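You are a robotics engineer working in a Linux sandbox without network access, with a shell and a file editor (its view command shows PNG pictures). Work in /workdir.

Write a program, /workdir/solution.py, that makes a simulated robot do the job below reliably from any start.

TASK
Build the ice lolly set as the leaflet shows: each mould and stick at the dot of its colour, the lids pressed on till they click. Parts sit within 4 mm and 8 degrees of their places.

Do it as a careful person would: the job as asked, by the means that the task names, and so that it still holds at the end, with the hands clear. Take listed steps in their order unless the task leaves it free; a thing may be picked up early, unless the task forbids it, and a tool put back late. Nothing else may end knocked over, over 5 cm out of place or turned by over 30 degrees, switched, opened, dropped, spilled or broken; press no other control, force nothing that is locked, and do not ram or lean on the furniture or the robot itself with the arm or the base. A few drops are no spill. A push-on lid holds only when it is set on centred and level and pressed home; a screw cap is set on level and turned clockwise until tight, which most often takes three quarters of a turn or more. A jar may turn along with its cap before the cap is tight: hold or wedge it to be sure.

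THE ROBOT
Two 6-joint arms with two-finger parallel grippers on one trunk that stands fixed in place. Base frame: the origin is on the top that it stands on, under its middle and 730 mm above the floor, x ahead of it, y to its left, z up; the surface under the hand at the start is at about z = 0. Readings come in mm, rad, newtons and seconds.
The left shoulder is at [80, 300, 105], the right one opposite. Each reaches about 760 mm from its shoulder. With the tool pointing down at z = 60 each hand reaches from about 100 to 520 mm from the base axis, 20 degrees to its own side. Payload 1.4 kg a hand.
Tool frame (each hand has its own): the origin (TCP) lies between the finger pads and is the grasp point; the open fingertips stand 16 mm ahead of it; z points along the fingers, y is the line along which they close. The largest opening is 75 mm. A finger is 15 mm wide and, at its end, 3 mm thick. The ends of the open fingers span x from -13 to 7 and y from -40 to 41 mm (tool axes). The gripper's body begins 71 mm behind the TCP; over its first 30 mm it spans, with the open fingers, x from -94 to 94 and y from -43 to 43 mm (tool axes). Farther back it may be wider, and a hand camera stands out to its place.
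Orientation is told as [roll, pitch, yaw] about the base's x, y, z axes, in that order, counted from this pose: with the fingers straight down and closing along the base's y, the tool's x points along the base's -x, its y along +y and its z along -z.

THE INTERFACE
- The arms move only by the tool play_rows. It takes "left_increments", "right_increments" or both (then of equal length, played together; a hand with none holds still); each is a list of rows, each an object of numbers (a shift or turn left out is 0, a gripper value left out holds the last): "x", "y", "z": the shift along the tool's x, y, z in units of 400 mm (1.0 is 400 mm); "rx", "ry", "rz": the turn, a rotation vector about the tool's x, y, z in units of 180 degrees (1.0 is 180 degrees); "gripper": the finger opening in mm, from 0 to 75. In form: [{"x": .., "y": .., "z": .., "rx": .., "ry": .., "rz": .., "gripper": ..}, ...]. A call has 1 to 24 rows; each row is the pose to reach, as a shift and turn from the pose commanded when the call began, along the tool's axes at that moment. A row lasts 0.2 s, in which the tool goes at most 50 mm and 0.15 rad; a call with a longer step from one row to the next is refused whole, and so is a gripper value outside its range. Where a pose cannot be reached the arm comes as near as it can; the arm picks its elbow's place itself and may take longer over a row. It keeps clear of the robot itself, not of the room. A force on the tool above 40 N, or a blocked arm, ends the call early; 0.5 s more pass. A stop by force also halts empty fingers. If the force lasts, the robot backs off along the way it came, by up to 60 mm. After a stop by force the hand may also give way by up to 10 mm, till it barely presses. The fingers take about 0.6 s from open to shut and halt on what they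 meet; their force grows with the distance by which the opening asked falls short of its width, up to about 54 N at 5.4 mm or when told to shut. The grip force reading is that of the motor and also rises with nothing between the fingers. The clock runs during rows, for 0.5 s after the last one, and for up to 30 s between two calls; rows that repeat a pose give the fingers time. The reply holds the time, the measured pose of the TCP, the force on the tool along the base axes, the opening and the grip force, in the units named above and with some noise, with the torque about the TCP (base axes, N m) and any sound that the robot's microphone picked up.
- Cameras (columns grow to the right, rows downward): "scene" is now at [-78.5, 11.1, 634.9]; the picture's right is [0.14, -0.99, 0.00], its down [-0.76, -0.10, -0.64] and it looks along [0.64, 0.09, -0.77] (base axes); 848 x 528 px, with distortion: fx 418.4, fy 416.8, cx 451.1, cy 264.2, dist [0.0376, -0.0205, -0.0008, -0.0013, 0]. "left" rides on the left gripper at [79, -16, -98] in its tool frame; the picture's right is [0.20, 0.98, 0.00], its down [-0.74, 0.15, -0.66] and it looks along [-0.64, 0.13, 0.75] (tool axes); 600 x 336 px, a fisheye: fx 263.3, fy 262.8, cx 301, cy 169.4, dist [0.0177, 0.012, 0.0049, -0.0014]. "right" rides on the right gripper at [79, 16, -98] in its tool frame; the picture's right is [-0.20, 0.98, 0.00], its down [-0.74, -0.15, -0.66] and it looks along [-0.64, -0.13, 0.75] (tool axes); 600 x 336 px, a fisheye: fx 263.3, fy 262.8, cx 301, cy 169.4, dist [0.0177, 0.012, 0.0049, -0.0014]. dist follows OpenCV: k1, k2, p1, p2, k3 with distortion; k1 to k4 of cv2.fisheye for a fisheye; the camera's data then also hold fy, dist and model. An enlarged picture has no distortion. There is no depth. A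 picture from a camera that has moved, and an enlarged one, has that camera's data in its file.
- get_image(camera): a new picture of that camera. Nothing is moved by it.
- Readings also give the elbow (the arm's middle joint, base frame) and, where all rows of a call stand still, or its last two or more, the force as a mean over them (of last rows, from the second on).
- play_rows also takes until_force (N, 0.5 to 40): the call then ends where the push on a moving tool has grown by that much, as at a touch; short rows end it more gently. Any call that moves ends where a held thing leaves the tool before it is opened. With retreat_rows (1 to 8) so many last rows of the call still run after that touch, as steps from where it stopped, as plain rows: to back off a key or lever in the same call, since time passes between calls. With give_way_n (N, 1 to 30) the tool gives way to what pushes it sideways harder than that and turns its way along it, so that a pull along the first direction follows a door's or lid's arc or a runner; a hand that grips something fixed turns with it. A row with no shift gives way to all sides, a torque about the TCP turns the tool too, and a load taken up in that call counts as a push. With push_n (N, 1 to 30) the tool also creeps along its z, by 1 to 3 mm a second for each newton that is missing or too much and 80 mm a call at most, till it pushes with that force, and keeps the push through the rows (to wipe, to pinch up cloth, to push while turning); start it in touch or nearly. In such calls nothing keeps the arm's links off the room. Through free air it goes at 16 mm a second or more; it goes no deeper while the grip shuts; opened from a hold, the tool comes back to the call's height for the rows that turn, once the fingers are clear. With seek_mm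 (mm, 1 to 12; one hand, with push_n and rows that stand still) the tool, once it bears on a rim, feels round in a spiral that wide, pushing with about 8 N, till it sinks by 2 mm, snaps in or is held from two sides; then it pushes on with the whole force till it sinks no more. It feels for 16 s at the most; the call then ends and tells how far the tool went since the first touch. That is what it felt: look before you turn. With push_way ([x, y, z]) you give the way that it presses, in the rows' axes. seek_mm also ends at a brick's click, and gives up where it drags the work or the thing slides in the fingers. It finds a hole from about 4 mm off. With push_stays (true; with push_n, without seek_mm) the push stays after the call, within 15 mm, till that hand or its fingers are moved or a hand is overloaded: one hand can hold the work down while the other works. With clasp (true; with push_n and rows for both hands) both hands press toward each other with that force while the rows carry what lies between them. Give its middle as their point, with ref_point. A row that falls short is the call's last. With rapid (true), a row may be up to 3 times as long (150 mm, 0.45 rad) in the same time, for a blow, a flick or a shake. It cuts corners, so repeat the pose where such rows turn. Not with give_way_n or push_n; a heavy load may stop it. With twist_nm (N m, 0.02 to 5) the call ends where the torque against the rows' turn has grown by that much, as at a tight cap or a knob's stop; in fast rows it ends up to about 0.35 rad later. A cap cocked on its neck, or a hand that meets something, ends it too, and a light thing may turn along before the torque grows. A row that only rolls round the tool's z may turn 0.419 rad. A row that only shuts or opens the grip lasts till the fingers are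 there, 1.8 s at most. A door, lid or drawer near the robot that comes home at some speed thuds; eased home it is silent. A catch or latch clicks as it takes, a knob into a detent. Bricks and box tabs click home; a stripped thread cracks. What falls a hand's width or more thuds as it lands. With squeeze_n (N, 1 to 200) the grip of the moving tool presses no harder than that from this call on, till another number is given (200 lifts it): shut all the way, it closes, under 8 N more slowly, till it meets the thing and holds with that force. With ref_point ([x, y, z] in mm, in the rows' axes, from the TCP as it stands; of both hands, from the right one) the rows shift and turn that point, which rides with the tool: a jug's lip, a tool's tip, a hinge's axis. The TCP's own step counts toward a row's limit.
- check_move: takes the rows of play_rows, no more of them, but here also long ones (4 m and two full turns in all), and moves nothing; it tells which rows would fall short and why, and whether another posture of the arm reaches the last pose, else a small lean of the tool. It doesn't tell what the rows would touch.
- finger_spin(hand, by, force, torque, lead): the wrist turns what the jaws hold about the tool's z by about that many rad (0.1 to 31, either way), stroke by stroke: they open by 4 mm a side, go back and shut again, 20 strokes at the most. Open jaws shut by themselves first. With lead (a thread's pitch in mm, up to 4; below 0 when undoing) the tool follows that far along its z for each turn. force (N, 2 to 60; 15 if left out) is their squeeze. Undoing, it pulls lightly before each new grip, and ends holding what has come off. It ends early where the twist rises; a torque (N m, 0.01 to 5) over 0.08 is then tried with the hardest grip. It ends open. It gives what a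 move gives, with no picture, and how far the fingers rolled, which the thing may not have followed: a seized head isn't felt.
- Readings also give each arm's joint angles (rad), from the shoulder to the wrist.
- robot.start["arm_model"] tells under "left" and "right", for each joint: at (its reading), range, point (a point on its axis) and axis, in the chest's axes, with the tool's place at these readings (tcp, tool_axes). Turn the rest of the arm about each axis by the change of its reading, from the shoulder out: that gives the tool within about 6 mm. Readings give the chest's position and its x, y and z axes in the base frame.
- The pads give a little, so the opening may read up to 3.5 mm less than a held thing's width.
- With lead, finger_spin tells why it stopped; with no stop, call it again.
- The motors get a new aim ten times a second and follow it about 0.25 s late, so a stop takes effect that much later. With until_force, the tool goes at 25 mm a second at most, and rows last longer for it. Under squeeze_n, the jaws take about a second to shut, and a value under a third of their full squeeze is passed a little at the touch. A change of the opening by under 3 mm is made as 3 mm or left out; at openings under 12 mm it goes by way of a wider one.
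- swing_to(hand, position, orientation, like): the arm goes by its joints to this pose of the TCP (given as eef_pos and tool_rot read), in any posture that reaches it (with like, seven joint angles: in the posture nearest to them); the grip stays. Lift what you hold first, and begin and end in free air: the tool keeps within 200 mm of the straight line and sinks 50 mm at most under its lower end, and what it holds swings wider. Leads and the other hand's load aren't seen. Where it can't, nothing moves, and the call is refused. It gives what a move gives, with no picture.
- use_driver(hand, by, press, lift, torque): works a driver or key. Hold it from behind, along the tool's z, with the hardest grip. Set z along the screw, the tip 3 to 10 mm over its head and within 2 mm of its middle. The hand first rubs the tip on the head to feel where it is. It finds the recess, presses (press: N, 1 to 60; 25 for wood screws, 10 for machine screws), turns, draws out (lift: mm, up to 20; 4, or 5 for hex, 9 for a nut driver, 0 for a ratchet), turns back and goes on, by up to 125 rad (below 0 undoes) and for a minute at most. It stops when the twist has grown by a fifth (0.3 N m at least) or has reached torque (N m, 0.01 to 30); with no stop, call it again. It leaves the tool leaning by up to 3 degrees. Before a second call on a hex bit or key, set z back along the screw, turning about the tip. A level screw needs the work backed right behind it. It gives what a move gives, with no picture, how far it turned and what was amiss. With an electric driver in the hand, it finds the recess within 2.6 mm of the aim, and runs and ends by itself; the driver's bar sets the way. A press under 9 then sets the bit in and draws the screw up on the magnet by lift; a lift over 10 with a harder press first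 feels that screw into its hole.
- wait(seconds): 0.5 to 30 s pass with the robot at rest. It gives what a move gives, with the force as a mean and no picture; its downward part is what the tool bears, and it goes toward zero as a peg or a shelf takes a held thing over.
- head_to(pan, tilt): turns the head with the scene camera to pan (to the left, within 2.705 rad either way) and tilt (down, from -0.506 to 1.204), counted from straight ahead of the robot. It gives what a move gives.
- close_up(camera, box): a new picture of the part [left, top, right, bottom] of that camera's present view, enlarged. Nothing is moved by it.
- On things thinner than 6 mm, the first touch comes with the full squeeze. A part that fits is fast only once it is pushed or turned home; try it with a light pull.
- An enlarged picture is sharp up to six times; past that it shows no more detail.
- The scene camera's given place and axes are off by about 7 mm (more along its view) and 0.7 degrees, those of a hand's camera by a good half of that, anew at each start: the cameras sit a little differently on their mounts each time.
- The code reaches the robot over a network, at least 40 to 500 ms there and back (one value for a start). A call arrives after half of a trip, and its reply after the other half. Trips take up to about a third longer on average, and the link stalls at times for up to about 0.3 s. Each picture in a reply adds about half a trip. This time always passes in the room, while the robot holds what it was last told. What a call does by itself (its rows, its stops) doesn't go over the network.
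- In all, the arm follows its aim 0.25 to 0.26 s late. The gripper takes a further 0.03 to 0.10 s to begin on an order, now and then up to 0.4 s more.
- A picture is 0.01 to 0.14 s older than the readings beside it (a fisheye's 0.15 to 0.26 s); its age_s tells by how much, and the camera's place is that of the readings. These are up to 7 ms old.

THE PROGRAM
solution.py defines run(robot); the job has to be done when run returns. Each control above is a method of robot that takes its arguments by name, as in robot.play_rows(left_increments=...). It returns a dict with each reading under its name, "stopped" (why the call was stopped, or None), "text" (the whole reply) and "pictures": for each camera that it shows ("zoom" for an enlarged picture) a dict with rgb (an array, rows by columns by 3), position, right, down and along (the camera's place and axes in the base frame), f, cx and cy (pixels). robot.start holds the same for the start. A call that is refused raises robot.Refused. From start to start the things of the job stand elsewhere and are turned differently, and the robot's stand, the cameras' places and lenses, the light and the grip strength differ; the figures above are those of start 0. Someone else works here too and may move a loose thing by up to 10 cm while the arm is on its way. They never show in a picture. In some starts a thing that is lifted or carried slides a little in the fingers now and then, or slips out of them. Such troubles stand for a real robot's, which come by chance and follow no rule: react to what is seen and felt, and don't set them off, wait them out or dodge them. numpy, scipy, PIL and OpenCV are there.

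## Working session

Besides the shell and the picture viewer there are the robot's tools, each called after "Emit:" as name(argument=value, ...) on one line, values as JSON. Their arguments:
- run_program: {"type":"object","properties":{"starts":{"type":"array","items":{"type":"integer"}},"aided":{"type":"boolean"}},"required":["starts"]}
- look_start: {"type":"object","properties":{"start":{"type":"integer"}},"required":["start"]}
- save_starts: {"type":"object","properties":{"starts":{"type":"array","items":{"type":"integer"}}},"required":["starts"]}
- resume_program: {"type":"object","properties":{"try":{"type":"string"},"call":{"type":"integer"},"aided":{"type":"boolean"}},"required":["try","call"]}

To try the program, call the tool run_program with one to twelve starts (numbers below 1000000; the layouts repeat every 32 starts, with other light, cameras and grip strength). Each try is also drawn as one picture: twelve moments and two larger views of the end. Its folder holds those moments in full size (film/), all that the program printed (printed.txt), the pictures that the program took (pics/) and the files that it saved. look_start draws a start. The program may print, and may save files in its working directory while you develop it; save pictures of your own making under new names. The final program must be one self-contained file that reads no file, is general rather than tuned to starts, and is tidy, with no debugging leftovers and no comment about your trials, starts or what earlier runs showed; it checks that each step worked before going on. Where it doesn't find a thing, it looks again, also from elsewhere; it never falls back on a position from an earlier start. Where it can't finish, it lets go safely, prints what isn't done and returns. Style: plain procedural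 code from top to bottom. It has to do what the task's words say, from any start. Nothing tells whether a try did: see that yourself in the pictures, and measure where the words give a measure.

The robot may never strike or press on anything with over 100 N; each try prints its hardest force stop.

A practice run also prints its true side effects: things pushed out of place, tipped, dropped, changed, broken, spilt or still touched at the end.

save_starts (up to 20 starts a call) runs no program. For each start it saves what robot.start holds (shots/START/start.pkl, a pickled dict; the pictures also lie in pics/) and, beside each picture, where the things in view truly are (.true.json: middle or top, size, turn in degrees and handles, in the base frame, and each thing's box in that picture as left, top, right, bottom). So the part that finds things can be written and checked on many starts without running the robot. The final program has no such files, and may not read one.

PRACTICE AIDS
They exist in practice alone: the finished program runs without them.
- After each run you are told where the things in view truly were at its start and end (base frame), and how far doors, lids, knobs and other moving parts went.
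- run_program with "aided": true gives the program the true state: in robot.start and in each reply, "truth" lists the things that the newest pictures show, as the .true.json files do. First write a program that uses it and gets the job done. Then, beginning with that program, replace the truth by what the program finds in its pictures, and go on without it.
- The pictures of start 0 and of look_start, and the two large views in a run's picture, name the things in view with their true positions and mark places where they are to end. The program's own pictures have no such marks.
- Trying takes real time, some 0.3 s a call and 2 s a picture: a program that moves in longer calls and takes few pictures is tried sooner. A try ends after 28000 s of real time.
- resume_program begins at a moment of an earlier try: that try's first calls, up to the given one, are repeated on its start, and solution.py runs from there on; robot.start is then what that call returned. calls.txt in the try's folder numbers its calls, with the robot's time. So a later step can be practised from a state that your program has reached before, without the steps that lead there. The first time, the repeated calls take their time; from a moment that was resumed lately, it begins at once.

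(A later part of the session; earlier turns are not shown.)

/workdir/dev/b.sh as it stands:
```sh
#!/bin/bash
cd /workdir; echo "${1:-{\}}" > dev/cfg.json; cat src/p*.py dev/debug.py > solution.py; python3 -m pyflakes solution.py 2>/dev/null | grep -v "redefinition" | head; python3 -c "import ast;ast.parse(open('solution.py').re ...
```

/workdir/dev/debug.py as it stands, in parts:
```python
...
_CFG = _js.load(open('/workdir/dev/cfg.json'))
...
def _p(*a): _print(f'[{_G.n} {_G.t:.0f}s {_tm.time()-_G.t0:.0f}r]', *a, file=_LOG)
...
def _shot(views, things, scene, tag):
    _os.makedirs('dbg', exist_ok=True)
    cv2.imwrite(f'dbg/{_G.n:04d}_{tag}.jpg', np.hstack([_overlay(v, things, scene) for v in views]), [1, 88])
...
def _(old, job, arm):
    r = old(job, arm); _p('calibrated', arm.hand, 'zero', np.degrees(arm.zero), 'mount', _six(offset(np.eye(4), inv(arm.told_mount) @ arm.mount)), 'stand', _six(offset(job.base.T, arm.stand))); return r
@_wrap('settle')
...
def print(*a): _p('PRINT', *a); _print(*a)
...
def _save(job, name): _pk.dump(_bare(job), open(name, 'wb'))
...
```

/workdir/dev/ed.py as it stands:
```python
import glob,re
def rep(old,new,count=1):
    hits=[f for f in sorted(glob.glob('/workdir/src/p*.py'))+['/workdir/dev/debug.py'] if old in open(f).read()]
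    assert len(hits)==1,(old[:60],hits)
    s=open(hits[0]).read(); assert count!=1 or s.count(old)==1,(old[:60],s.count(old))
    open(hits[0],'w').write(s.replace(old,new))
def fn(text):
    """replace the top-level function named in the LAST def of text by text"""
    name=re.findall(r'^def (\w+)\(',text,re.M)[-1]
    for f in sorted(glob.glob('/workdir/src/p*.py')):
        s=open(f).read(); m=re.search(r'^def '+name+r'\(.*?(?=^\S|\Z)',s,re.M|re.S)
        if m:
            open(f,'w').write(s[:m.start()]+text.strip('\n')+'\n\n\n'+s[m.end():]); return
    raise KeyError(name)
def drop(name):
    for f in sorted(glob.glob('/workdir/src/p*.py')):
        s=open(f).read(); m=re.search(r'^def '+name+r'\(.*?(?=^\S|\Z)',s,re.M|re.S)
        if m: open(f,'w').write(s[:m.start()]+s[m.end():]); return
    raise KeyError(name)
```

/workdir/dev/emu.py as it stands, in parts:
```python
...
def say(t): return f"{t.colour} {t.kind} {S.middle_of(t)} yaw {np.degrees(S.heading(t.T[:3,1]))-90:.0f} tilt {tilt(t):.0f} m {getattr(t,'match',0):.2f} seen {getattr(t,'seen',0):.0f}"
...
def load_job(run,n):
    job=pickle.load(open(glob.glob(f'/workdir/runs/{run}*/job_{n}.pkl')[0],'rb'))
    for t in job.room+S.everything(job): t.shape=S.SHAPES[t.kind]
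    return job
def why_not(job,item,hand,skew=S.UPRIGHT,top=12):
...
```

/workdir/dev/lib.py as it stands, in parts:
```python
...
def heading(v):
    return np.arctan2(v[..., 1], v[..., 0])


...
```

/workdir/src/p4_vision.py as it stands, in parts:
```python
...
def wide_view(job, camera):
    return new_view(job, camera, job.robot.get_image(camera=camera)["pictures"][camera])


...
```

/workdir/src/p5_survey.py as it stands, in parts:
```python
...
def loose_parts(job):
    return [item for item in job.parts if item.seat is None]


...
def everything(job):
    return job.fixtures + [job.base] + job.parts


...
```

```bash
cd /workdir; grep "PLAN\|PLACED\|FAILED\|press\|PRINT\|FORGET\|TEXT" runs/030_start1/log.txt | cut -c1-210 | head -40; ls runs/030_start1/*.pkl; cd dev; cat > w1.py <<'E'
from emu import *
import sys
job=load_job(sys.argv[1],sys.argv[2])
for t in S.loose_parts(job):
    if t.kind==sys.argv[3]:
        print(say(t))
        why_not(job,t,'left',top=5)
        for sk in S.SKEWS: why_not(job,t,'left',sk,top=2)
for w in job.room+job.fixtures: print(w.kind,w.T[:3,3],np.degrees(S.heading(w.T[:3,0])))
E
python3 w1.py 030 $(ls ../runs/030_start1/job_*.pkl | sed 's/.*job_//;s/.pkl//' | sort -n | tail -1) mould
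```

```text
[103 0s 56r] PLAN blue frame [ 372.7 -260.7   43. ] yaw -179.1 tilt 0.0 m 0.98/138 x -132 right cost 1.2 skew False tilt 30 ['56 [ 4.7  0.  46.2] [-0.5  0.  -0.9]'] 
[134 174s 80r]     press 4 moved [ 0.2  0.4 -1.6] high -68.0 clicks 0
[136 178s 82r]     press 8 moved [-0.1 -0.2 -0.5] high -68.5 clicks 0
[140 180s 85r] PLACED blue frame [304.5 175.9  45.7] yaw -77.4 tilt 0.5 m 0.89/202 off [-0.4 -0.2 -0.3]
[141 180s 86r] PLAN blue frame [ 437.7 -260.3   43. ] yaw 1.0 tilt 0.0 m 0.98/141 x 132 right cost 1.2 skew False tilt 20 ['56 [-3.9  0.  47. ] [ 0.3  0.  -0.9]'] 
[167 206s 109r] PLACED blue frame [358.3 -82.3  45.6] yaw -258.2 tilt 0.4 m 0.89/190 off [-0.6  0.  -0.4]
[168 206s 110r] PLAN blue deck [ 340.5 -164.9   24. ] yaw 0.6 tilt 0.0 m 0.92/1407 x 0 right cost 1.5 skew False tilt 20 ['16.6 [ 0.  -5.3 11.7] [ 0.   0.3 -0.9]'] 
[196 229s 131r] PLACED blue deck [332.   46.5  64.8] yaw -78.2 tilt 0.1 m 0.98/2119 off [ 0.   0.3 -0.2]
[197 229s 133r] PLAN yellow mould [392.1 423.1  46.5] yaw 0.6 tilt 0.0 m 0.93/178 x 20 left cost 2.4 skew False tilt 20 ['40.0 [-5.3  0.  76.7] [ 0.3  0.  -0.9]'] 
[225 260s 152r] PLACED yellow mould [336.9  26.6  49.7] yaw -77.6 tilt 0.5 m 0.77/256 off [0.4 1.3 0.2]
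[226 260s 154r] PLAN orange mould [524.8 415.1  37.5] yaw 34.2 tilt 0.0 m 0.98/178 x -60 left cost 2.6 skew False tilt 20 ['40.0 [-5.3  0.  76.7] [ 0.3  0.  -0.9]'] 
[256 290s 179r] PLACED orange mould [319.7 105.6  49.8] yaw -78.2 tilt 0.3 m 0.87/242 off [-0.4  0.5  0.3]
[257 290s 181r] PLAN green mould [358.  471.2  37.5] yaw -269.9 tilt 0.0 m 0.98/187 x -100 left cost 2.4 skew False tilt 20 ['40.0 [-5.3  0.  76.7] [ 0.3  0.  -0.9]'] 
[288 326s 209r] PLACED green mould [312.7 143.9  49.7] yaw -77.5 tilt 0.7 m 0.85/209 off [0.6 1.6 0.3]
[289 326s 211r] PLAN red mould [277.6 504.1  37.5] yaw -246.8 tilt 0.0 m 0.91/189 x None left cost 7.3 skew False tilt 30 ['40.0 [ 0.7  0.  70.7] [ 0.5  0.  -0.9]'] 
[310 361s 242r] PLAN red mould [191.5  64.8  37.7] yaw 21.3 tilt 3.0 m 0.84/121 x -20 left cost 2.1 skew False tilt 10 ['40.0 [-3.7  0.  77.5] [ 0.2  0.  -1. ]'] 
[340 395s 268r]     press 4 moved [-0.8  0.6 -1.3] high -69.0 clicks 0
[344 398s 271r] PLACED red mould [328.8  65.9  49.7] yaw -77.4 tilt 0.6 m 0.85/244 off [0.3 1.3 0.2]
[345 398s 273r] PRINT Trying again: no mould can be taken hold of
[348 405s 277r] PRINT Trying again: no mould can be taken hold of
[350 407s 279r] PRINT Trying again: no mould can be taken hold of
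[352 410s 282r] PRINT Trying again: no mould can be taken hold of
[354 413s 285r] PRINT Trying again: no mould can be taken hold of
[356 415s 288r] PRINT Trying again: no mould can be taken hold of
[358 418s 290r] PRINT Trying again: no mould can be taken hold of
[360 421s 293r] PRINT  line 2055, in run
[360 421s 293r] PRINT seated 7 calls 360 real 293
runs/030_start1/job_102.pkl
runs/030_start1/job_140.pkl
runs/030_start1/job_167.pkl
runs/030_start1/job_196.pkl
runs/030_start1/job_225.pkl
runs/030_start1/job_256.pkl
runs/030_start1/job_288.pkl
runs/030_start1/job_309.pkl
runs/030_start1/job_344.pkl
runs/030_start1/job_347.pkl
runs/030_start1/job_349.pkl
runs/030_start1/job_351.pkl
runs/030_start1/job_353.pkl
runs/030_start1/job_355.pkl
runs/030_start1/job_357.pkl
runs/030_start1/job_359.pkl
purple mould [229.5 493.8  10.6] yaw 90 tilt 87 m 0.89 seen 316
96 reachable
-2.7 ('palm', 1) vs None stick tray 40.0 [-6.4  0.  60. ] [ 0.   0.7 -0.7] [ 0.7 -0.3  2.6  0.3  0.5  0.7] [-2.3 -1.  -2.7 40.  40. ]
-5.0 ('finger', 1) vs None wall 40.0 [-3.3  0.  62.6] [ 0.   0.7 -0.7] [ 0.7 -0.2  2.6  0.2  0.5  0.7] [-5.  -3.7 -0.2 37.  40. ]
-6.3 ('palm', 1) vs purple stick 40.0 [-0.7  0.  43.3] [ 0.   0.5 -0.8] [ 0.8 -0.2  2.5  0.4  0.4  0.7] [-4.9 -4.9 -6.3 24.5 40. ]
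-7.7 ('finger', 1) vs None wall 40.0 [-0.2  0.  65.2] [ 0.   0.7 -0.7] [ 0.7 -0.2  2.6  0.2  0.5  0.7] [-7.7 -6.4 -0.5 34.  40. ]
-9.3 ('palm', 1) vs purple stick 40.0 [-4.2  0.  41.3] [ 0.   0.5 -0.8] [ 0.8 -0.2  2.5  0.4  0.4  0.7] [-1.5 -1.5 -9.3 27.  40. ]
163 reachable
-9.7 ('palm', 1) vs orange stick 40.0 [-7.7  0.  39.3] [-0.3  0.5 -0.8] [0.6 0.1 2.2 0.8 0.7 1.1] [ 7.5 -6.7 -9.7 28.2 40. ]
-9.7 ('palm', 1) vs None stick tray 40.0 [-4.2  0.  41.3] [-0.3  0.5 -0.8] [0.6 0.1 2.2 0.8 0.7 1.1] [ 5.3 -8.9 -9.7 25.7 40. ]
202 reachable
-9.2 ('finger', 1) vs purple mould 36.5 [-8.7  0.  16.7] [ 0.3  0.4 -0.9] [ 1.  -0.4  2.6  0.4 -0.1  0.5] [-9.2 10.3 -0.9 10.4 40. ]
-9.7 ('finger', 1) vs None table 36.5 [-5.   0.  18.1] [ 0.3  0.4 -0.9] [ 1.  -0.4  2.6  0.4 -0.1  0.5] [-9.7  6.6 -0.9  8.7 40. ]
130 reachable
-6.5 ('finger', -1) vs purple mould 36.5 [-10.2   0.   22.2] [ 0.   0.2 -1. ] [ 0.5 -0.2  2.5  0.7  0.2 -1.7] [-3.6 -6.5 -4.7 40.  40. ]
-7.4 ('palm', 1) vs purple stick 36.5 [-10.1   0.   20.5] [ 0.   0.4 -0.9] [ 0.4 -0.2  2.6  0.6  0.4 -1.6] [-3.6 -6.5 -7.4 16.1 40. ]
101 reachable
-6.4 ('finger', -1) vs None table 40.0 [-6.4  0.  38. ] [ 0.   0.7 -0.7] [ 0.6 -0.2  2.6  0.3  0.6  0.4] [ 0.4 -6.4 -1.8 40.  40. ]
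-7.1 ('finger', 1) vs purple mould 40.0 [-7.7  0.  39.3] [ 0.   0.5 -0.8] [ 0.7 -0.2  2.5  0.5  0.4  0.4] [-7.1 -4.3 -0.5 36.  40. ]
table [0. 0. 0.] 0.0
trunk [0. 0. 0.] 0.0
wall [ 709.2 -123.1    0. ] 0.5
wall [372.8 550.9   0. ] 90.5
wall [ 482.  -762.2    0. ] -89.75
leaflet [503.9  57.2   1.8] 0.284233498173512
deck tray [ 340.5 -164.9   21. ] 0.6488888109987698
stick tray [339.1 348.5   9. ] 0.4426558113044534
```

```bash
cd /workdir/dev; cat > ch5.py <<'E'
from ed import *
rep("""    r = old(job, arm); _p('calibrated',""","""    if _CFG.get('survey'):
        _save(job, 'job_0.pkl'); v = wide_view(job, 'scene'); _shot([v], job.parts + [job.base], everything(job), 'survey'); raise SystemError('done')
    r = old(job, arm); _p('calibrated',""")
E
python3 ch5.py; ./b.sh '{"survey":1}'
```

```text
{"survey":1}
```

Emit:
run_program(starts=[34,35,36,37,38,39,40,41,42,43,44,45])

```text
start 34: the program ran to its end; ended at 23 s after 26 calls; force stops 0; side effects: none; picture: runs/031_start34/film.png
truly, at the start (base frame, mm): lolly stand base middle [386.0, -3.0, 13.0], turned -89.0 degrees; end frame middle [410.0, -310.0, 43.0], turned 0.0 degrees; end frame middle [475.0, -311.0, 43.0], turned 0.0 degrees; mould deck middle [380.0, -214.0, 24.0], turned 0.0 degrees; lolly mould middle [390.0, 368.0, 47.0], turned 0.0 degrees; lolly stick middle [443.0, 294.0, 58.0], turned 0.0 degrees; lolly mould middle [535.0, 438.0, 38.0], turned 162.0 degrees; lolly stick middle [337.0, 294.0, 58.0], turned 0.0 degrees; lolly mould middle [366.0, 466.0, 38.0], turned -159.0 degrees; lolly stick middle [499.0, 294.0, 58.0], turned 0.0 degrees; lolly mould middle [441.0, 437.0, 38.0], turned -73.0 degrees; lolly stick middle [391.0, 294.0, 58.0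], turned 0.0 degrees; lolly mould middle [228.0, 401.0, 38.0], turned 149.0 degrees; lolly stick middle [283.0, 294.0, 58.0], turned 0.0 degrees; lolly filler middle [192.0, -365.0, 32.0], turned -11.0 degrees; drip lid middle [336.0, 216.0, 17.0], turned 0.0 degrees
truly, at the end (base frame, mm): lolly stand base middle [386.0, -3.0, 13.0], turned -89.0 degrees; end frame middle [410.0, -310.0, 43.0], turned 0.0 degrees; end frame middle [475.0, -311.0, 43.0], turned 0.0 degrees; mould deck middle [380.0, -214.0, 24.0], turned 0.0 degrees; lolly mould middle [390.0, 368.0, 47.0], turned 0.0 degrees; lolly stick middle [443.0, 294.0, 58.0], turned 0.0 degrees; lolly mould middle [535.0, 438.0, 38.0], turned 162.0 degrees; lolly stick middle [337.0, 294.0, 58.0], turned 0.0 degrees; lolly mould middle [366.0, 466.0, 38.0], turned -159.0 degrees; lolly stick middle [499.0, 294.0, 58.0], turned 0.0 degrees; lolly mould middle [441.0, 437.0, 38.0], turned -73.0 degrees; lolly stick middle [391.0, 294.0, 58.0], turned 0.0 degrees; lolly mould middle [228.0, 401.0, 38.0], turned 149.0 degrees; lolly stick middle [283.0, 294.0, 58.0], turned 0.0 degrees; lolly filler middle [192.0, -365.0, 32.0], turned -11.0 degrees; drip lid middle [336.0, 216.0, 17.0], turned 0.0 degrees

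start 35: the program ran to its end; ended at 23 s after 25 calls; force stops 0; side effects: none; picture: runs/031_start35/film.png
truly, at the start (base frame, mm): lolly stand base middle [373.0, -4.0, 13.0], turned -93.0 degrees; end frame middle [371.0, -357.0, 43.0], turned -18.0 degrees; end frame middle [433.0, -377.0, 43.0], turned -18.0 degrees; mould deck middle [372.0, -256.0, 24.0], turned -18.0 degrees; lolly mould middle [390.0, 368.0, 47.0], turned 0.0 degrees; lolly stick middle [443.0, 294.0, 58.0], turned 0.0 degrees; lolly mould middle [593.0, 366.0, 38.0], turned -46.0 degrees; lolly stick middle [337.0, 294.0, 58.0], turned 0.0 degrees; lolly mould middle [355.0, 467.0, 38.0], turned -18.0 degrees; lolly stick middle [499.0, 294.0, 58.0], turned 0.0 degrees; lolly mould middle [444.0, 368.0, 47.0], turned 0.0 degrees; lolly stick middle [391.0, 294.0, 58.0], turned 0.0 degrees; lolly mould middle [289.0, 431.0, 38.0], turned -36.0 degrees; lolly stick middle [283.0, 294.0, 58.0], turned 0.0 degrees; lolly filler middle [653.0, -282.0, 32.0], turned -179.0 degrees; drip lid middle [336.0, 216.0, 17.0], turned 0.0 degrees
truly, at the end (base frame, mm): lolly stand base middle [373.0, -4.0, 13.0], turned -93.0 degrees; end frame middle [371.0, -357.0, 43.0], turned -18.0 degrees; end frame middle [433.0, -377.0, 43.0], turned -18.0 degrees; mould deck middle [372.0, -256.0, 24.0], turned -18.0 degrees; lolly mould middle [390.0, 368.0, 47.0], turned 0.0 degrees; lolly stick middle [443.0, 294.0, 58.0], turned 0.0 degrees; lolly mould middle [593.0, 366.0, 38.0], turned -46.0 degrees; lolly stick middle [337.0, 294.0, 58.0], turned 0.0 degrees; lolly mould middle [355.0, 467.0, 38.0], turned -18.0 degrees; lolly stick middle [499.0, 294.0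, 58.0], turned 0.0 degrees; lolly mould middle [444.0, 368.0, 47.0], turned 0.0 degrees; lolly stick middle [391.0, 294.0, 58.0], turned 0.0 degrees; lolly mould middle [289.0, 431.0, 38.0], turned -36.0 degrees; lolly stick middle [283.0, 294.0, 58.0], turned 0.0 degrees; lolly filler middle [653.0, -282.0, 32.0], turned -179.0 degrees; drip lid middle [336.0, 216.0, 17.0], turned 0.0 degrees

start 36: the program ran to its end; ended at 28 s after 21 calls; force stops 0; side effects: none; picture: runs/031_start36/film.png
truly, at the start (base frame, mm): lolly stand base middle [382.0, -1.0, 13.0], turned -92.0 degrees; end frame middle [379.0, -353.0, 43.0], turned -17.0 degrees; end frame middle [441.0, -372.0, 43.0], turned -17.0 degrees; mould deck middle [379.0, -252.0, 24.0], turned -17.0 degrees; lolly mould middle [390.0, 368.0, 47.0], turned 0.0 degrees; lolly stick middle [443.0, 294.0, 58.0], turned 0.0 degrees; lolly mould middle [505.0, 421.0, 38.0], turned -13.0 degrees; lolly stick middle [337.0, 294.0, 58.0], turned 0.0 degrees; lolly mould middle [336.0, 368.0, 47.0], turned 0.0 degrees; lolly stick middle [499.0, 294.0, 58.0], turned 0.0 degrees; lolly mould middle [444.0, 368.0, 47.0], turned 0.0 degrees; lolly stick middle [391.0, 294.0, 58.0], turned 0.0 degrees; lolly mould middle [241.0, 352.0, 38.0], turned -10.0 degrees; lolly stick middle [283.0, 294.0, 58.0], turned 0.0 degrees; lolly filler middle [474.0, -90.0, 32.0], turned 110.0 degrees; drip lid middle [336.0, 216.0, 17.0], turned 0.0 degrees
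truly, at the end (base frame, mm): lolly stand base middle [382.0, -1.0, 13.0], turned -92.0 degrees; end frame middle [379.0, -353.0, 43.0], turned -17.0 degrees; end frame middle [441.0, -372.0, 43.0], turned -17.0 degrees; mould deck middle [379.0, -252.0, 24.0], turned -17.0 degrees; lolly mould middle [390.0, 368.0, 47.0], turned 0.0 degrees; lolly stick middle [443.0, 294.0, 58.0], turned 0.0 degrees; lolly mould middle [505.0, 421.0, 38.0], turned -13.0 degrees; lolly stick middle [337.0, 294.0, 58.0], turned 0.0 degrees; lolly mould middle [336.0, 368.0, 47.0], turned 0.0 degrees; lolly stick middle [499.0, 294.0, 58.0], turned 0.0 degrees; lolly mould middle [444.0, 368.0, 47.0], turned 0.0 degrees; lolly stick middle [391.0, 294.0, 58.0], turned 0.0 degrees; lolly mould middle [241.0, 352.0, 38.0], turned -10.0 degrees; lolly stick middle [283.0, 294.0, 58.0], turned 0.0 degrees; lolly filler middle [474.0, -90.0, 32.0], turned 110.0 degrees; drip lid middle [336.0, 216.0, 17.0], turned 0.0 degrees

start 37: the program ran to its end; ended at 28 s after 23 calls; force stops 0; side effects: none; picture: runs/031_start37/film.png
truly, at the start (base frame, mm): lolly stand base middle [379.0, -19.0, 13.0], turned -97.0 degrees; end frame middle [387.0, -332.0, 43.0], turned -3.0 degrees; end frame middle [452.0, -336.0, 43.0], turned -3.0 degrees; mould deck middle [363.0, -235.0, 24.0], turned -3.0 degrees; lolly mould middle [388.0, 436.0, 38.0], turned -54.0 degrees; lolly stick middle [443.0, 294.0, 58.0], turned 0.0 degrees; lolly mould middle [519.0, 438.0, 19.0], turned 11.0 degrees; lolly stick middle [337.0, 294.0, 58.0], turned 0.0 degrees; lolly mould middle [336.0, 368.0, 47.0], turned 0.0 degrees; lolly stick middle [499.0, 294.0, 58.0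], turned 0.0 degrees; lolly mould middle [444.0, 368.0, 47.0], turned 0.0 degrees; lolly stick middle [391.0, 294.0, 58.0], turned 0.0 degrees; lolly mould middle [220.0, 347.0, 38.0], turned -8.0 degrees; lolly stick middle [283.0, 294.0, 58.0], turned 0.0 degrees; lolly filler middle [483.0, -59.0, 32.0], turned 13.0 degrees; drip lid middle [336.0, 216.0, 17.0], turned 0.0 degrees
truly, at the end (base frame, mm): lolly stand base middle [379.0, -19.0, 13.0], turned -97.0 degrees; end frame middle [387.0, -332.0, 43.0], turned -3.0 degrees; end frame middle [452.0, -336.0, 43.0], turned -3.0 degrees; mould deck middle [363.0, -235.0, 24.0], turned -3.0 degrees; lolly mould middle [388.0, 436.0, 38.0], turned -54.0 degrees; lolly stick middle [443.0, 294.0, 58.0], turned 0.0 degrees; lolly mould middle [519.0, 438.0, 19.0], turned 11.0 degrees; lolly stick middle [337.0, 294.0, 58.0], turned 0.0 degrees; lolly mould middle [336.0, 368.0, 47.0], turned 0.0 degrees; lolly stick middle [499.0, 294.0, 58.0], turned 0.0 degrees; lolly mould middle [444.0, 368.0, 47.0], turned 0.0 degrees; lolly stick middle [391.0, 294.0, 58.0], turned 0.0 degrees; lolly mould middle [220.0, 347.0, 38.0], turned -8.0 degrees; lolly stick middle [283.0, 294.0, 58.0], turned 0.0 degrees; lolly filler middle [483.0, -59.0, 32.0], turned 13.0 degrees; drip lid middle [336.0, 216.0, 17.0], turned 0.0 degrees

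start 38: the program ran to its end; ended at 22 s after 24 calls; force stops 0; side effects: none; picture: runs/031_start38/film.png
truly, at the start (base frame, mm): lolly stand base middle [329.0, 48.0, 13.0], turned -90.0 degrees; end frame middle [370.0, -266.0, 43.0], turned 0.0 degrees; end frame middle [435.0, -266.0, 43.0], turned 0.0 degrees; mould deck middle [340.0, -170.0, 24.0], turned 0.0 degrees; lolly mould middle [340.0, 418.0, 47.0], turned 0.0 degrees; lolly stick middle [393.0, 344.0, 58.0], turned 0.0 degrees; lolly mould middle [490.0, 471.0, 38.0], turned 23.0 degrees; lolly stick middle [287.0, 344.0, 58.0], turned 0.0 degrees; lolly mould middle [305.0, 486.0, 11.0], turned 172.0 degrees; lolly stick middle [449.0, 344.0, 58.0], turned 0.0 degrees; lolly mould middle [372.0, 476.0, 38.0], turned 113.0 degrees; lolly stick middle [341.0, 344.0, 58.0], turned 0.0 degrees; lolly mould middle [157.0, 443.0, 19.0], turned 90.0 degrees; lolly stick middle [233.0, 344.0, 58.0], turned 0.0 degrees; lolly filler middle [393.0, -368.0, 32.0], turned -95.0 degrees; drip lid middle [286.0, 266.0, 17.0], turned 0.0 degrees
truly, at the end (base frame, mm): lolly stand base middle [329.0, 48.0, 13.0], turned -90.0 degrees; end frame middle [370.0, -266.0, 43.0], turned 0.0 degrees; end frame middle [435.0, -266.0, 43.0], turned 0.0 degrees; mould deck middle [340.0, -170.0, 24.0], turned 0.0 degrees; lolly mould middle [340.0, 418.0, 47.0], turned 0.0 degrees; lolly stick middle [393.0, 344.0, 58.0], turned 0.0 degrees; lolly mould middle [490.0, 471.0, 38.0], turned 23.0 degrees; lolly stick middle [287.0, 344.0, 58.0], turned 0.0 degrees; lolly mould middle [305.0, 486.0, 11.0], turned 172.0 degrees; lolly stick middle [449.0, 344.0, 58.0], turned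 0.0 degrees; lolly mould middle [372.0, 476.0, 38.0], turned 113.0 degrees; lolly stick middle [341.0, 344.0, 58.0], turned 0.0 degrees; lolly mould middle [157.0, 443.0, 19.0], turned 90.0 degrees; lolly stick middle [233.0, 344.0, 58.0], turned 0.0 degrees; lolly filler middle [393.0, -368.0, 32.0], turned -95.0 degrees; drip lid middle [286.0, 266.0, 17.0], turned 0.0 degrees

start 39: the program ran to its end; ended at 27 s after 24 calls; force stops 0; side effects: none; picture: runs/031_start39/film.png
truly, at the start (base frame, mm): lolly stand base middle [412.0, 4.0, 13.0], turned -89.0 degrees; end frame middle [401.0, -314.0, 43.0], turned 6.0 degrees; end frame middle [465.0, -307.0, 43.0], turned 6.0 degrees; mould deck middle [361.0, -221.0, 24.0], turned 6.0 degrees; lolly mould middle [392.0, 466.0, 38.0], turned -142.0 degrees; lolly stick middle [430.0, 291.0, 58.0], turned 2.0 degrees; lolly mould middle [567.0, 373.0, 38.0], turned -14.0 degrees; lolly stick middle [324.0, 288.0, 58.0], turned 2.0 degrees; lolly mould middle [312.0, 412.0, 38.0], turned 175.0 degrees; lolly stick middle [486.0, 293.0, 58.0], turned 2.0 degrees; lolly mould middle [429.0, 365.0, 47.0], turned 2.0 degrees; lolly stick middle [378.0, 290.0, 58.0], turned 2.0 degrees; lolly mould middle [238.0, 410.0, 38.0], turned 147.0 degrees; lolly stick middle [270.0, 287.0, 58.0], turned 2.0 degrees; lolly filler middle [346.0, -342.0, 41.0], turned -21.0 degrees; drip lid middle [325.0, 210.0, 17.0], turned 2.0 degrees
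truly, at the end (base frame, mm): lolly stand base middle [412.0, 4.0, 13.0], turned -89.0 degrees; end frame middle [401.0, -314.0, 43.0], turned 6.0 degrees; end frame middle [465.0, -307.0, 43.0], turned 6.0 degrees; mould deck middle [361.0, -221.0, 24.0], turned 6.0 degrees; lolly mould middle [392.0, 466.0, 38.0], turned -142.0 degrees; lolly stick middle [430.0, 291.0, 58.0], turned 2.0 degrees; lolly mould middle [567.0, 373.0, 38.0], turned -14.0 degrees; lolly stick middle [324.0, 288.0, 58.0], turned 2.0 degrees; lolly mould middle [312.0, 412.0, 38.0], turned 175.0 degrees; lolly stick middle [486.0, 293.0, 58.0], turned 2.0 degrees; lolly mould middle [429.0, 365.0, 47.0], turned 2.0 degrees; lolly stick middle [378.0, 290.0, 58.0], turned 2.0 degrees; lolly mould middle [238.0, 410.0, 38.0], turned 147.0 degrees; lolly stick middle [270.0, 287.0, 58.0], turned 2.0 degrees; lolly filler middle [346.0, -342.0, 41.0], turned -21.0 degrees; drip lid middle [325.0, 210.0, 17.0], turned 2.0 degrees

start 40: the program ran to its end; ended at 18 s after 23 calls; force stops 0; side effects: none; picture: runs/031_start40/film.png
truly, at the start (base frame, mm): lolly stand base middle [330.0, 50.0, 13.0], turned -90.0 degrees; end frame middle [359.0, -290.0, 43.0], turned -5.0 degrees; end frame middle [424.0, -296.0, 43.0], turned -5.0 degrees; mould deck middle [337.0, -192.0, 24.0], turned -5.0 degrees; lolly mould middle [342.0, 437.0, 47.0], turned 0.0 degrees; lolly stick middle [395.0, 364.0, 58.0], turned 0.0 degrees; lolly stick middle [289.0, 363.0, 58.0], turned 0.0 degrees; lolly mould middle [286.0, 509.0, 11.0], turned 84.0 degrees; lolly stick middle [451.0, 364.0, 58.0], turned 0.0 degrees; lolly mould middle [430.0, 508.0, 11.0], turned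 -87.0 degrees; lolly stick middle [343.0, 363.0, 58.0], turned 0.0 degrees; lolly mould middle [188.0, 473.0, 38.0], turned -23.0 degrees; lolly stick middle [235.0, 363.0, 58.0], turned 0.0 degrees; lolly filler middle [276.0, -359.0, 13.0], turned -161.0 degrees; drip lid middle [253.0, 274.0, 17.0], turned -4.0 degrees; drip lid middle [378.0, 293.0, 17.0], turned -163.0 degrees
truly, at the end (base frame, mm): lolly stand base middle [330.0, 50.0, 13.0], turned -90.0 degrees; end frame middle [359.0, -290.0, 43.0], turned -5.0 degrees; end frame middle [424.0, -296.0, 43.0], turned -5.0 degrees; mould deck middle [337.0, -192.0, 24.0], turned -5.0 degrees; lolly mould middle [342.0, 437.0, 47.0], turned 0.0 degrees; lolly stick middle [395.0, 364.0, 58.0], turned 0.0 degrees; lolly mould middle [499.0, 405.0, 38.0], turned 138.0 degrees; lolly stick middle [289.0, 363.0, 58.0], turned 0.0 degrees; lolly mould middle [286.0, 509.0, 11.0], turned 84.0 degrees; lolly stick middle [451.0, 364.0, 58.0], turned 0.0 degrees; lolly mould middle [430.0, 508.0, 11.0], turned -87.0 degrees; lolly stick middle [343.0, 363.0, 58.0], turned 0.0 degrees; lolly mould middle [188.0, 473.0, 38.0], turned -23.0 degrees; lolly stick middle [235.0, 363.0, 58.0], turned 0.0 degrees; lolly filler middle [276.0, -359.0, 13.0], turned -161.0 degrees; drip lid middle [253.0, 274.0, 17.0], turned -4.0 degrees

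start 41: the program ran to its end; ended at 24 s after 25 calls; force stops 0; side effects: none; picture: runs/031_start41/film.png
truly, at the start (base frame, mm): lolly stand base middle [380.0, 63.0, 13.0], turned -90.0 degrees; end frame middle [393.0, -276.0, 43.0], turned 7.0 degrees; end frame middle [457.0, -267.0, 43.0], turned 7.0 degrees; mould deck middle [351.0, -184.0, 24.0], turned 7.0 degrees; lolly mould middle [390.0, 418.0, 47.0], turned 0.0 degrees; lolly stick middle [443.0, 344.0, 58.0], turned 0.0 degrees; lolly mould middle [593.0, 417.0, 11.0], turned 171.0 degrees; lolly stick middle [337.0, 344.0, 58.0], turned 0.0 degrees; lolly mould middle [336.0, 418.0, 47.0], turned 0.0 degrees; lolly stick middle [499.0, 344.0, 58.0], turned 0.0 degrees; lolly mould middle [409.0, 481.0, 38.0], turned 116.0 degrees; lolly stick middle [391.0, 344.0, 58.0], turned 0.0 degrees; lolly mould middle [270.0, 468.0, 38.0], turned 128.0 degrees; lolly stick middle [283.0, 344.0, 58.0], turned 0.0 degrees; lolly filler middle [494.0, -55.0, 32.0], turned 151.0 degrees; drip lid middle [336.0, 266.0, 17.0], turned 0.0 degrees
truly, at the end (base frame, mm): lolly stand base middle [380.0, 63.0, 13.0], turned -90.0 degrees; end frame middle [393.0, -276.0, 43.0], turned 7.0 degrees; end frame middle [457.0, -267.0, 43.0], turned 7.0 degrees; mould deck middle [351.0, -184.0, 24.0], turned 7.0 degrees; lolly mould middle [390.0, 418.0, 47.0], turned 0.0 degrees; lolly stick middle [443.0, 344.0, 58.0], turned 0.0 degrees; lolly mould middle [593.0, 417.0, 11.0], turned 171.0 degrees; lolly stick middle [337.0, 344.0, 58.0], turned 0.0 degrees; lolly mould middle [336.0, 418.0, 47.0], turned 0.0 degrees; lolly stick middle [499.0, 344.0, 58.0], turned 0.0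 degrees; lolly mould middle [409.0, 481.0, 38.0], turned 116.0 degrees; lolly stick middle [391.0, 344.0, 58.0], turned 0.0 degrees; lolly mould middle [270.0, 468.0, 38.0], turned 128.0 degrees; lolly stick middle [283.0, 344.0, 58.0], turned 0.0 degrees; lolly filler middle [494.0, -55.0, 32.0], turned 151.0 degrees; drip lid middle [336.0, 266.0, 17.0], turned 0.0 degrees

start 42: the program ran to its end; ended at 22 s after 25 calls; force stops 0; side effects: none; picture: runs/031_start42/film.png
truly, at the start (base frame, mm): lolly stand base middle [378.0, -4.0, 13.0], turned -83.0 degrees; end frame middle [411.0, -310.0, 43.0], turned 1.0 degrees; end frame middle [476.0, -310.0, 43.0], turned 1.0 degrees; mould deck middle [380.0, -215.0, 24.0], turned 1.0 degrees; lolly mould middle [378.0, 460.0, 38.0], turned 137.0 degrees; lolly stick middle [443.0, 294.0, 58.0], turned 0.0 degrees; lolly mould middle [529.0, 453.0, 11.0], turned 70.0 degrees; lolly stick middle [337.0, 294.0, 58.0], turned 0.0 degrees; lolly mould middle [336.0, 368.0, 47.0], turned 0.0 degrees; lolly stick middle [499.0, 294.0, 58.0], turned 0.0 degrees; lolly mould middle [460.0, 457.0, 38.0], turned -44.0 degrees; lolly stick middle [391.0, 294.0, 58.0], turned 0.0 degrees; lolly mould middle [202.0, 411.0, 38.0], turned -154.0 degrees; lolly stick middle [283.0, 294.0, 58.0], turned 0.0 degrees; lolly filler middle [431.0, -418.0, 32.0], turned -8.0 degrees; drip lid middle [336.0, 216.0, 17.0], turned 0.0 degrees
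truly, at the end (base frame, mm): lolly stand base middle [378.0, -4.0, 13.0], turned -83.0 degrees; end frame middle [411.0, -310.0, 43.0], turned 1.0 degrees; end frame middle [476.0, -310.0, 43.0], turned 1.0 degrees; mould deck middle [380.0, -215.0, 24.0], turned 1.0 degrees; lolly mould middle [378.0, 460.0, 38.0], turned 137.0 degrees; lolly stick middle [443.0, 294.0, 58.0], turned 0.0 degrees; lolly mould middle [529.0, 453.0, 11.0], turned 70.0 degrees; lolly stick middle [337.0, 294.0, 58.0], turned 0.0 degrees; lolly mould middle [336.0, 368.0, 47.0], turned 0.0 degrees; lolly stick middle [499.0, 294.0, 58.0], turned 0.0 degrees; lolly mould middle [460.0, 457.0, 38.0], turned -44.0 degrees; lolly stick middle [391.0, 294.0, 58.0], turned 0.0 degrees; lolly mould middle [202.0, 411.0, 38.0], turned -154.0 degrees; lolly stick middle [283.0, 294.0, 58.0], turned 0.0 degrees; lolly filler middle [431.0, -418.0, 32.0], turned -8.0 degrees; drip lid middle [336.0, 216.0, 17.0], turned 0.0 degrees

start 43: the program ran to its end; ended at 21 s after 22 calls; force stops 0; side effects: none; picture: runs/031_start43/film.png
truly, at the start (base frame, mm): lolly stand base middle [380.0, 0.0, 13.0], turned -90.0 degrees; end frame middle [415.0, -346.0, 43.0], turned 1.0 degrees; end frame middle [480.0, -344.0, 43.0], turned 1.0 degrees; mould deck middle [382.0, -251.0, 24.0], turned 1.0 degrees; lolly mould middle [390.0, 368.0, 47.0], turned 0.0 degrees; lolly stick middle [443.0, 294.0, 58.0], turned 0.0 degrees; lolly mould middle [498.0, 368.0, 47.0], turned 0.0 degrees; lolly stick middle [337.0, 294.0, 58.0], turned 0.0 degrees; lolly mould middle [336.0, 368.0, 47.0], turned 0.0 degrees; lolly stick middle [499.0, 294.0, 58.0], turned 0.0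 degrees; lolly mould middle [436.0, 441.0, 38.0], turned -33.0 degrees; lolly stick middle [391.0, 294.0, 58.0], turned 0.0 degrees; lolly mould middle [255.0, 442.0, 38.0], turned -33.0 degrees; lolly stick middle [283.0, 294.0, 58.0], turned 0.0 degrees; lolly filler middle [504.0, -96.0, 32.0], turned 126.0 degrees; drip lid middle [336.0, 216.0, 17.0], turned 0.0 degrees
truly, at the end (base frame, mm): lolly stand base middle [380.0, 0.0, 13.0], turned -90.0 degrees; end frame middle [415.0, -346.0, 43.0], turned 1.0 degrees; end frame middle [480.0, -344.0, 43.0], turned 1.0 degrees; mould deck middle [382.0, -251.0, 24.0], turned 1.0 degrees; lolly mould middle [390.0, 368.0, 47.0], turned 0.0 degrees; lolly stick middle [443.0, 294.0, 58.0], turned 0.0 degrees; lolly mould middle [498.0, 368.0, 47.0], turned 0.0 degrees; lolly stick middle [337.0, 294.0, 58.0], turned 0.0 degrees; lolly mould middle [336.0, 368.0, 47.0], turned 0.0 degrees; lolly stick middle [499.0, 294.0, 58.0], turned 0.0 degrees; lolly mould middle [436.0, 441.0, 38.0], turned -33.0 degrees; lolly stick middle [391.0, 294.0, 58.0], turned 0.0 degrees; lolly mould middle [255.0, 442.0, 38.0], turned -33.0 degrees; lolly stick middle [283.0, 294.0, 58.0], turned 0.0 degrees; lolly filler middle [504.0, -96.0, 32.0], turned 126.0 degrees; drip lid middle [336.0, 216.0, 17.0], turned 0.0 degrees

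start 44: the program ran to its end; ended at 15 s after 11 calls; force stops 0; side effects: none; picture: runs/031_start44/film.png
truly, at the start (base frame, mm): lolly stand base middle [372.0, 12.0, 13.0], turned -89.0 degrees; end frame middle [411.0, -334.0, 43.0], turned -4.0 degrees; end frame middle [476.0, -338.0, 43.0], turned -4.0 degrees; mould deck middle [387.0, -236.0, 24.0], turned -4.0 degrees; lolly mould middle [390.0, 368.0, 47.0], turned 0.0 degrees; lolly stick middle [443.0, 294.0, 58.0], turned 0.0 degrees; lolly mould middle [539.0, 345.0, 38.0], turned -160.0 degrees; lolly stick middle [337.0, 294.0, 58.0], turned 0.0 degrees; lolly mould middle [336.0, 368.0, 47.0], turned 0.0 degrees; lolly stick middle [499.0, 294.0, 58.0], turned 0.0 degrees; lolly mould middle [444.0, 368.0, 47.0], turned 0.0 degrees; lolly stick middle [391.0, 294.0, 58.0], turned 0.0 degrees; lolly mould middle [223.0, 352.0, 38.0], turned -120.0 degrees; lolly stick middle [283.0, 294.0, 58.0], turned 0.0 degrees; lolly filler middle [335.0, -367.0, 41.0], turned 38.0 degrees; drip lid middle [336.0, 216.0, 17.0], turned 0.0 degrees
truly, at the end (base frame, mm): lolly stand base middle [372.0, 12.0, 13.0], turned -89.0 degrees; end frame middle [411.0, -334.0, 43.0], turned -4.0 degrees; end frame middle [476.0, -338.0, 43.0], turned -4.0 degrees; mould deck middle [387.0, -236.0, 24.0], turned -4.0 degrees; lolly mould middle [390.0, 368.0, 47.0], turned 0.0 degrees; lolly stick middle [443.0, 294.0, 58.0], turned 0.0 degrees; lolly mould middle [539.0, 345.0, 38.0], turned -160.0 degrees; lolly stick middle [337.0, 294.0, 58.0], turned 0.0 degrees; lolly mould middle [336.0, 368.0, 47.0], turned 0.0 degrees; lolly stick middle [499.0, 294.0, 58.0], turned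 0.0 degrees; lolly mould middle [444.0, 368.0, 47.0], turned 0.0 degrees; lolly stick middle [391.0, 294.0, 58.0], turned 0.0 degrees; lolly mould middle [223.0, 352.0, 38.0], turned -120.0 degrees; lolly stick middle [283.0, 294.0, 58.0], turned 0.0 degrees; lolly filler middle [335.0, -367.0, 41.0], turned 38.0 degrees; drip lid middle [336.0, 216.0, 17.0], turned 0.0 degrees
Giving up: the base is not to be seen
Not in place: blue deck (not found), blue frame (not found), blue frame (not found), purple mould (not found), purple stick (not found), yellow mould (not found), yellow stick (not found), red mould (not found), red stick (not found), orange mould (not found), orange stick (not found), green mould (not found), green stick (not found), pink filler (not found), white lid (not found), white lid (not found), white lid (not found), white lid (not found), white lid (not found)

start 45: the program ran to its end; ended at 21 s after 23 calls; force stops 0; side effects: none; picture: runs/031_start45/film.png
truly, at the start (base frame, mm): lolly stand base middle [413.0, 6.0, 13.0], turned -77.0 degrees; end frame middle [416.0, -339.0, 43.0], turned 2.0 degrees; end frame middle [481.0, -336.0, 43.0], turned 2.0 degrees; mould deck middle [382.0, -244.0, 24.0], turned 2.0 degrees; lolly mould middle [390.0, 368.0, 47.0], turned 0.0 degrees; lolly stick middle [443.0, 294.0, 58.0], turned 0.0 degrees; lolly mould middle [566.0, 314.0, 38.0], turned 103.0 degrees; lolly stick middle [337.0, 294.0, 58.0], turned 0.0 degrees; lolly mould middle [341.0, 418.0, 38.0], turned -179.0 degrees; lolly stick middle [499.0, 294.0, 58.0], turned 0.0 degrees; lolly mould middle [476.0, 450.0, 38.0], turned -137.0 degrees; lolly stick middle [391.0, 294.0, 58.0], turned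 0.0 degrees; lolly mould middle [282.0, 368.0, 47.0], turned 0.0 degrees; lolly stick middle [283.0, 294.0, 58.0], turned 0.0 degrees; lolly filler middle [601.0, -276.0, 32.0], turned -118.0 degrees; drip lid middle [336.0, 216.0, 17.0], turned 0.0 degrees
truly, at the end (base frame, mm): lolly stand base middle [413.0, 6.0, 13.0], turned -77.0 degrees; end frame middle [416.0, -339.0, 43.0], turned 2.0 degrees; end frame middle [481.0, -336.0, 43.0], turned 2.0 degrees; mould deck middle [382.0, -244.0, 24.0], turned 2.0 degrees; lolly mould middle [390.0, 368.0, 47.0], turned 0.0 degrees; lolly stick middle [443.0, 294.0, 58.0], turned 0.0 degrees; lolly mould middle [566.0, 314.0, 38.0], turned 103.0 degrees; lolly stick middle [337.0, 294.0, 58.0], turned 0.0 degrees; lolly mould middle [341.0, 418.0, 38.0], turned -179.0 degrees; lolly stick middle [499.0, 294.0, 58.0], turned 0.0 degrees; lolly mould middle [476.0, 450.0, 38.0], turned -137.0 degrees; lolly stick middle [391.0, 294.0, 58.0], turned 0.0 degrees; lolly mould middle [282.0, 368.0, 47.0], turned 0.0 degrees; lolly stick middle [283.0, 294.0, 58.0], turned 0.0 degrees; lolly filler middle [601.0, -276.0, 32.0], turned -118.0 degrees; drip lid middle [336.0, 216.0, 17.0], turned 0.0 degrees
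```

```bash
cd /workdir; for s in 34 35 36 37 38 39 40 41 42 43 44 45; do echo "== $s"; grep "survey" runs/031_start$s/log.txt | cut -c1-160; grep -v "survey\|END\|PRINT" runs/031_start$s/log.txt | awk '{for(i=1;i<=NF;i++){if($i=="tilt")t=$(i+1); if($i=="m")m=$(i+1)}; split(m,a,"/"); if((t>0.1)||(a[1]<0.8)) print}' | cut -c13-130; done
```

```text
== 34
[25 11s 39r] survey ('scene',) missing []
== 35
[24 12s 37r] survey ('scene',) missing []
== 36
[20 11s 39r] survey ('scene',) missing []
== 37
[22 15s 35r] survey ('scene',) missing []
     blue deck [ 380.5 -238.6    3. ] yaw -3.3 tilt 0.0 m 0.79/1381
     orange mould [524.2 441.2  19.5] yaw -168.2 tilt 86.0 m 0.96/211
     green mould [391.  438.9  37.5] yaw -228.2 tilt 0.0 m 0.69/176
== 38
[23 11s 40r] survey ('scene',) missing []
     blue deck [ 349.1 -175.1    3. ] yaw 0.2 tilt 0.0 m 0.77/1419
     purple mould [149.7 441.9  19.5] yaw -90.0 tilt 86.0 m 0.93/148
     red mould [298.7 484.5  10.6] yaw -9.0 tilt 87.0 m 0.95/302
== 39
[23 10s 36r] survey ('scene',) missing []
     purple mould [231.5 407.2  37.5] yaw -213.0 tilt 0.0 m 0.79/195
     white lid [223.8 223.8  10.4] yaw -11.8 tilt 32.2 m 0.99/218
== 40
[22 9s 37r] survey ('scene',) missing []
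    yellow mould [430.  516.   10.6] yaw -269.8 tilt 87.0 m 0.71/294
    red mould [285.7 515.4  10.6] yaw 83.1 tilt 87.0 m 0.90/307
    pink filler [ 283.1 -352.5   14. ] yaw -74.1 tilt 77.0 m 0.92/230
== 41
[24 13s 42r] survey ('scene',) missing []
     blue deck [ 365.1 -190.3    3. ] yaw 7.0 tilt 0.0 m 0.79/1374
     orange mould [598.  414.5  10.6] yaw -10.5 tilt 87.0 m 0.92/220
== 42
[24 12s 34r] survey ('scene',) missing []
     orange mould [532.9 442.1  10.6] yaw 69.6 tilt 87.0 m 0.92/250
== 43
[21 10s 35r] survey ('scene',) missing []
     white lid [512.  164.3   8.7] yaw -262.7 tilt 9.8 m 0.98/173

== 44

== 45
[22 12s 33r] survey ('scene',) missing []
```

```bash
cd /workdir; ls; wc -l src/*; ls dev; ls runs | tail -20
```

```text
dev
pics
runs
shots
solution.py
src
src_bak1
start0
tmp
   84 src/p1_geometry.py
  194 src/p2_shapes.py
  151 src/p3_arm.py
  259 src/p4_vision.py
  339 src/p5_survey.py
  237 src/p6_motion.py
  184 src/p7_plan.py
  487 src/p8_work.py
 1935 total
b.sh
base.py
cams8.pkl
cfg.json
ch1.py
ch2.py
ch3.py
ch4.py
ch5.py
debug.py
e1.py
e2.py
e3.py
e4.py
e5.py
e6.py
e7.py
e8.py
e9.py
ed.py
emu.py
f1.py
f2.py
fit0.py
g1.py
g2.py
kin0.py
kin_010_start12.pkl
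kin_010_start2.pkl
lib.py
m1.py
m2.py
m3.py
m4.py
m5.py
meas.py
mk.sh
mont.py
s1.py
shapefit.py
t1.py
t10.py
t11.py
t12.py
t13.py
t14.py
t15.py
t16.py
t17.py
t2.py
t3.py
t4.py
t5.py
t6.py
t7.py
t8.py
t9.py
v.py
w1.py
x1.py
024_start0
025_start0
025_start3
026_start3
027_start0
028_start1
029_start1
030_start1
031_start34
031_start35
031_start36
031_start37
031_start38
031_start39
031_start40
031_start41
031_start42
031_start43
031_start44
031_start45
```

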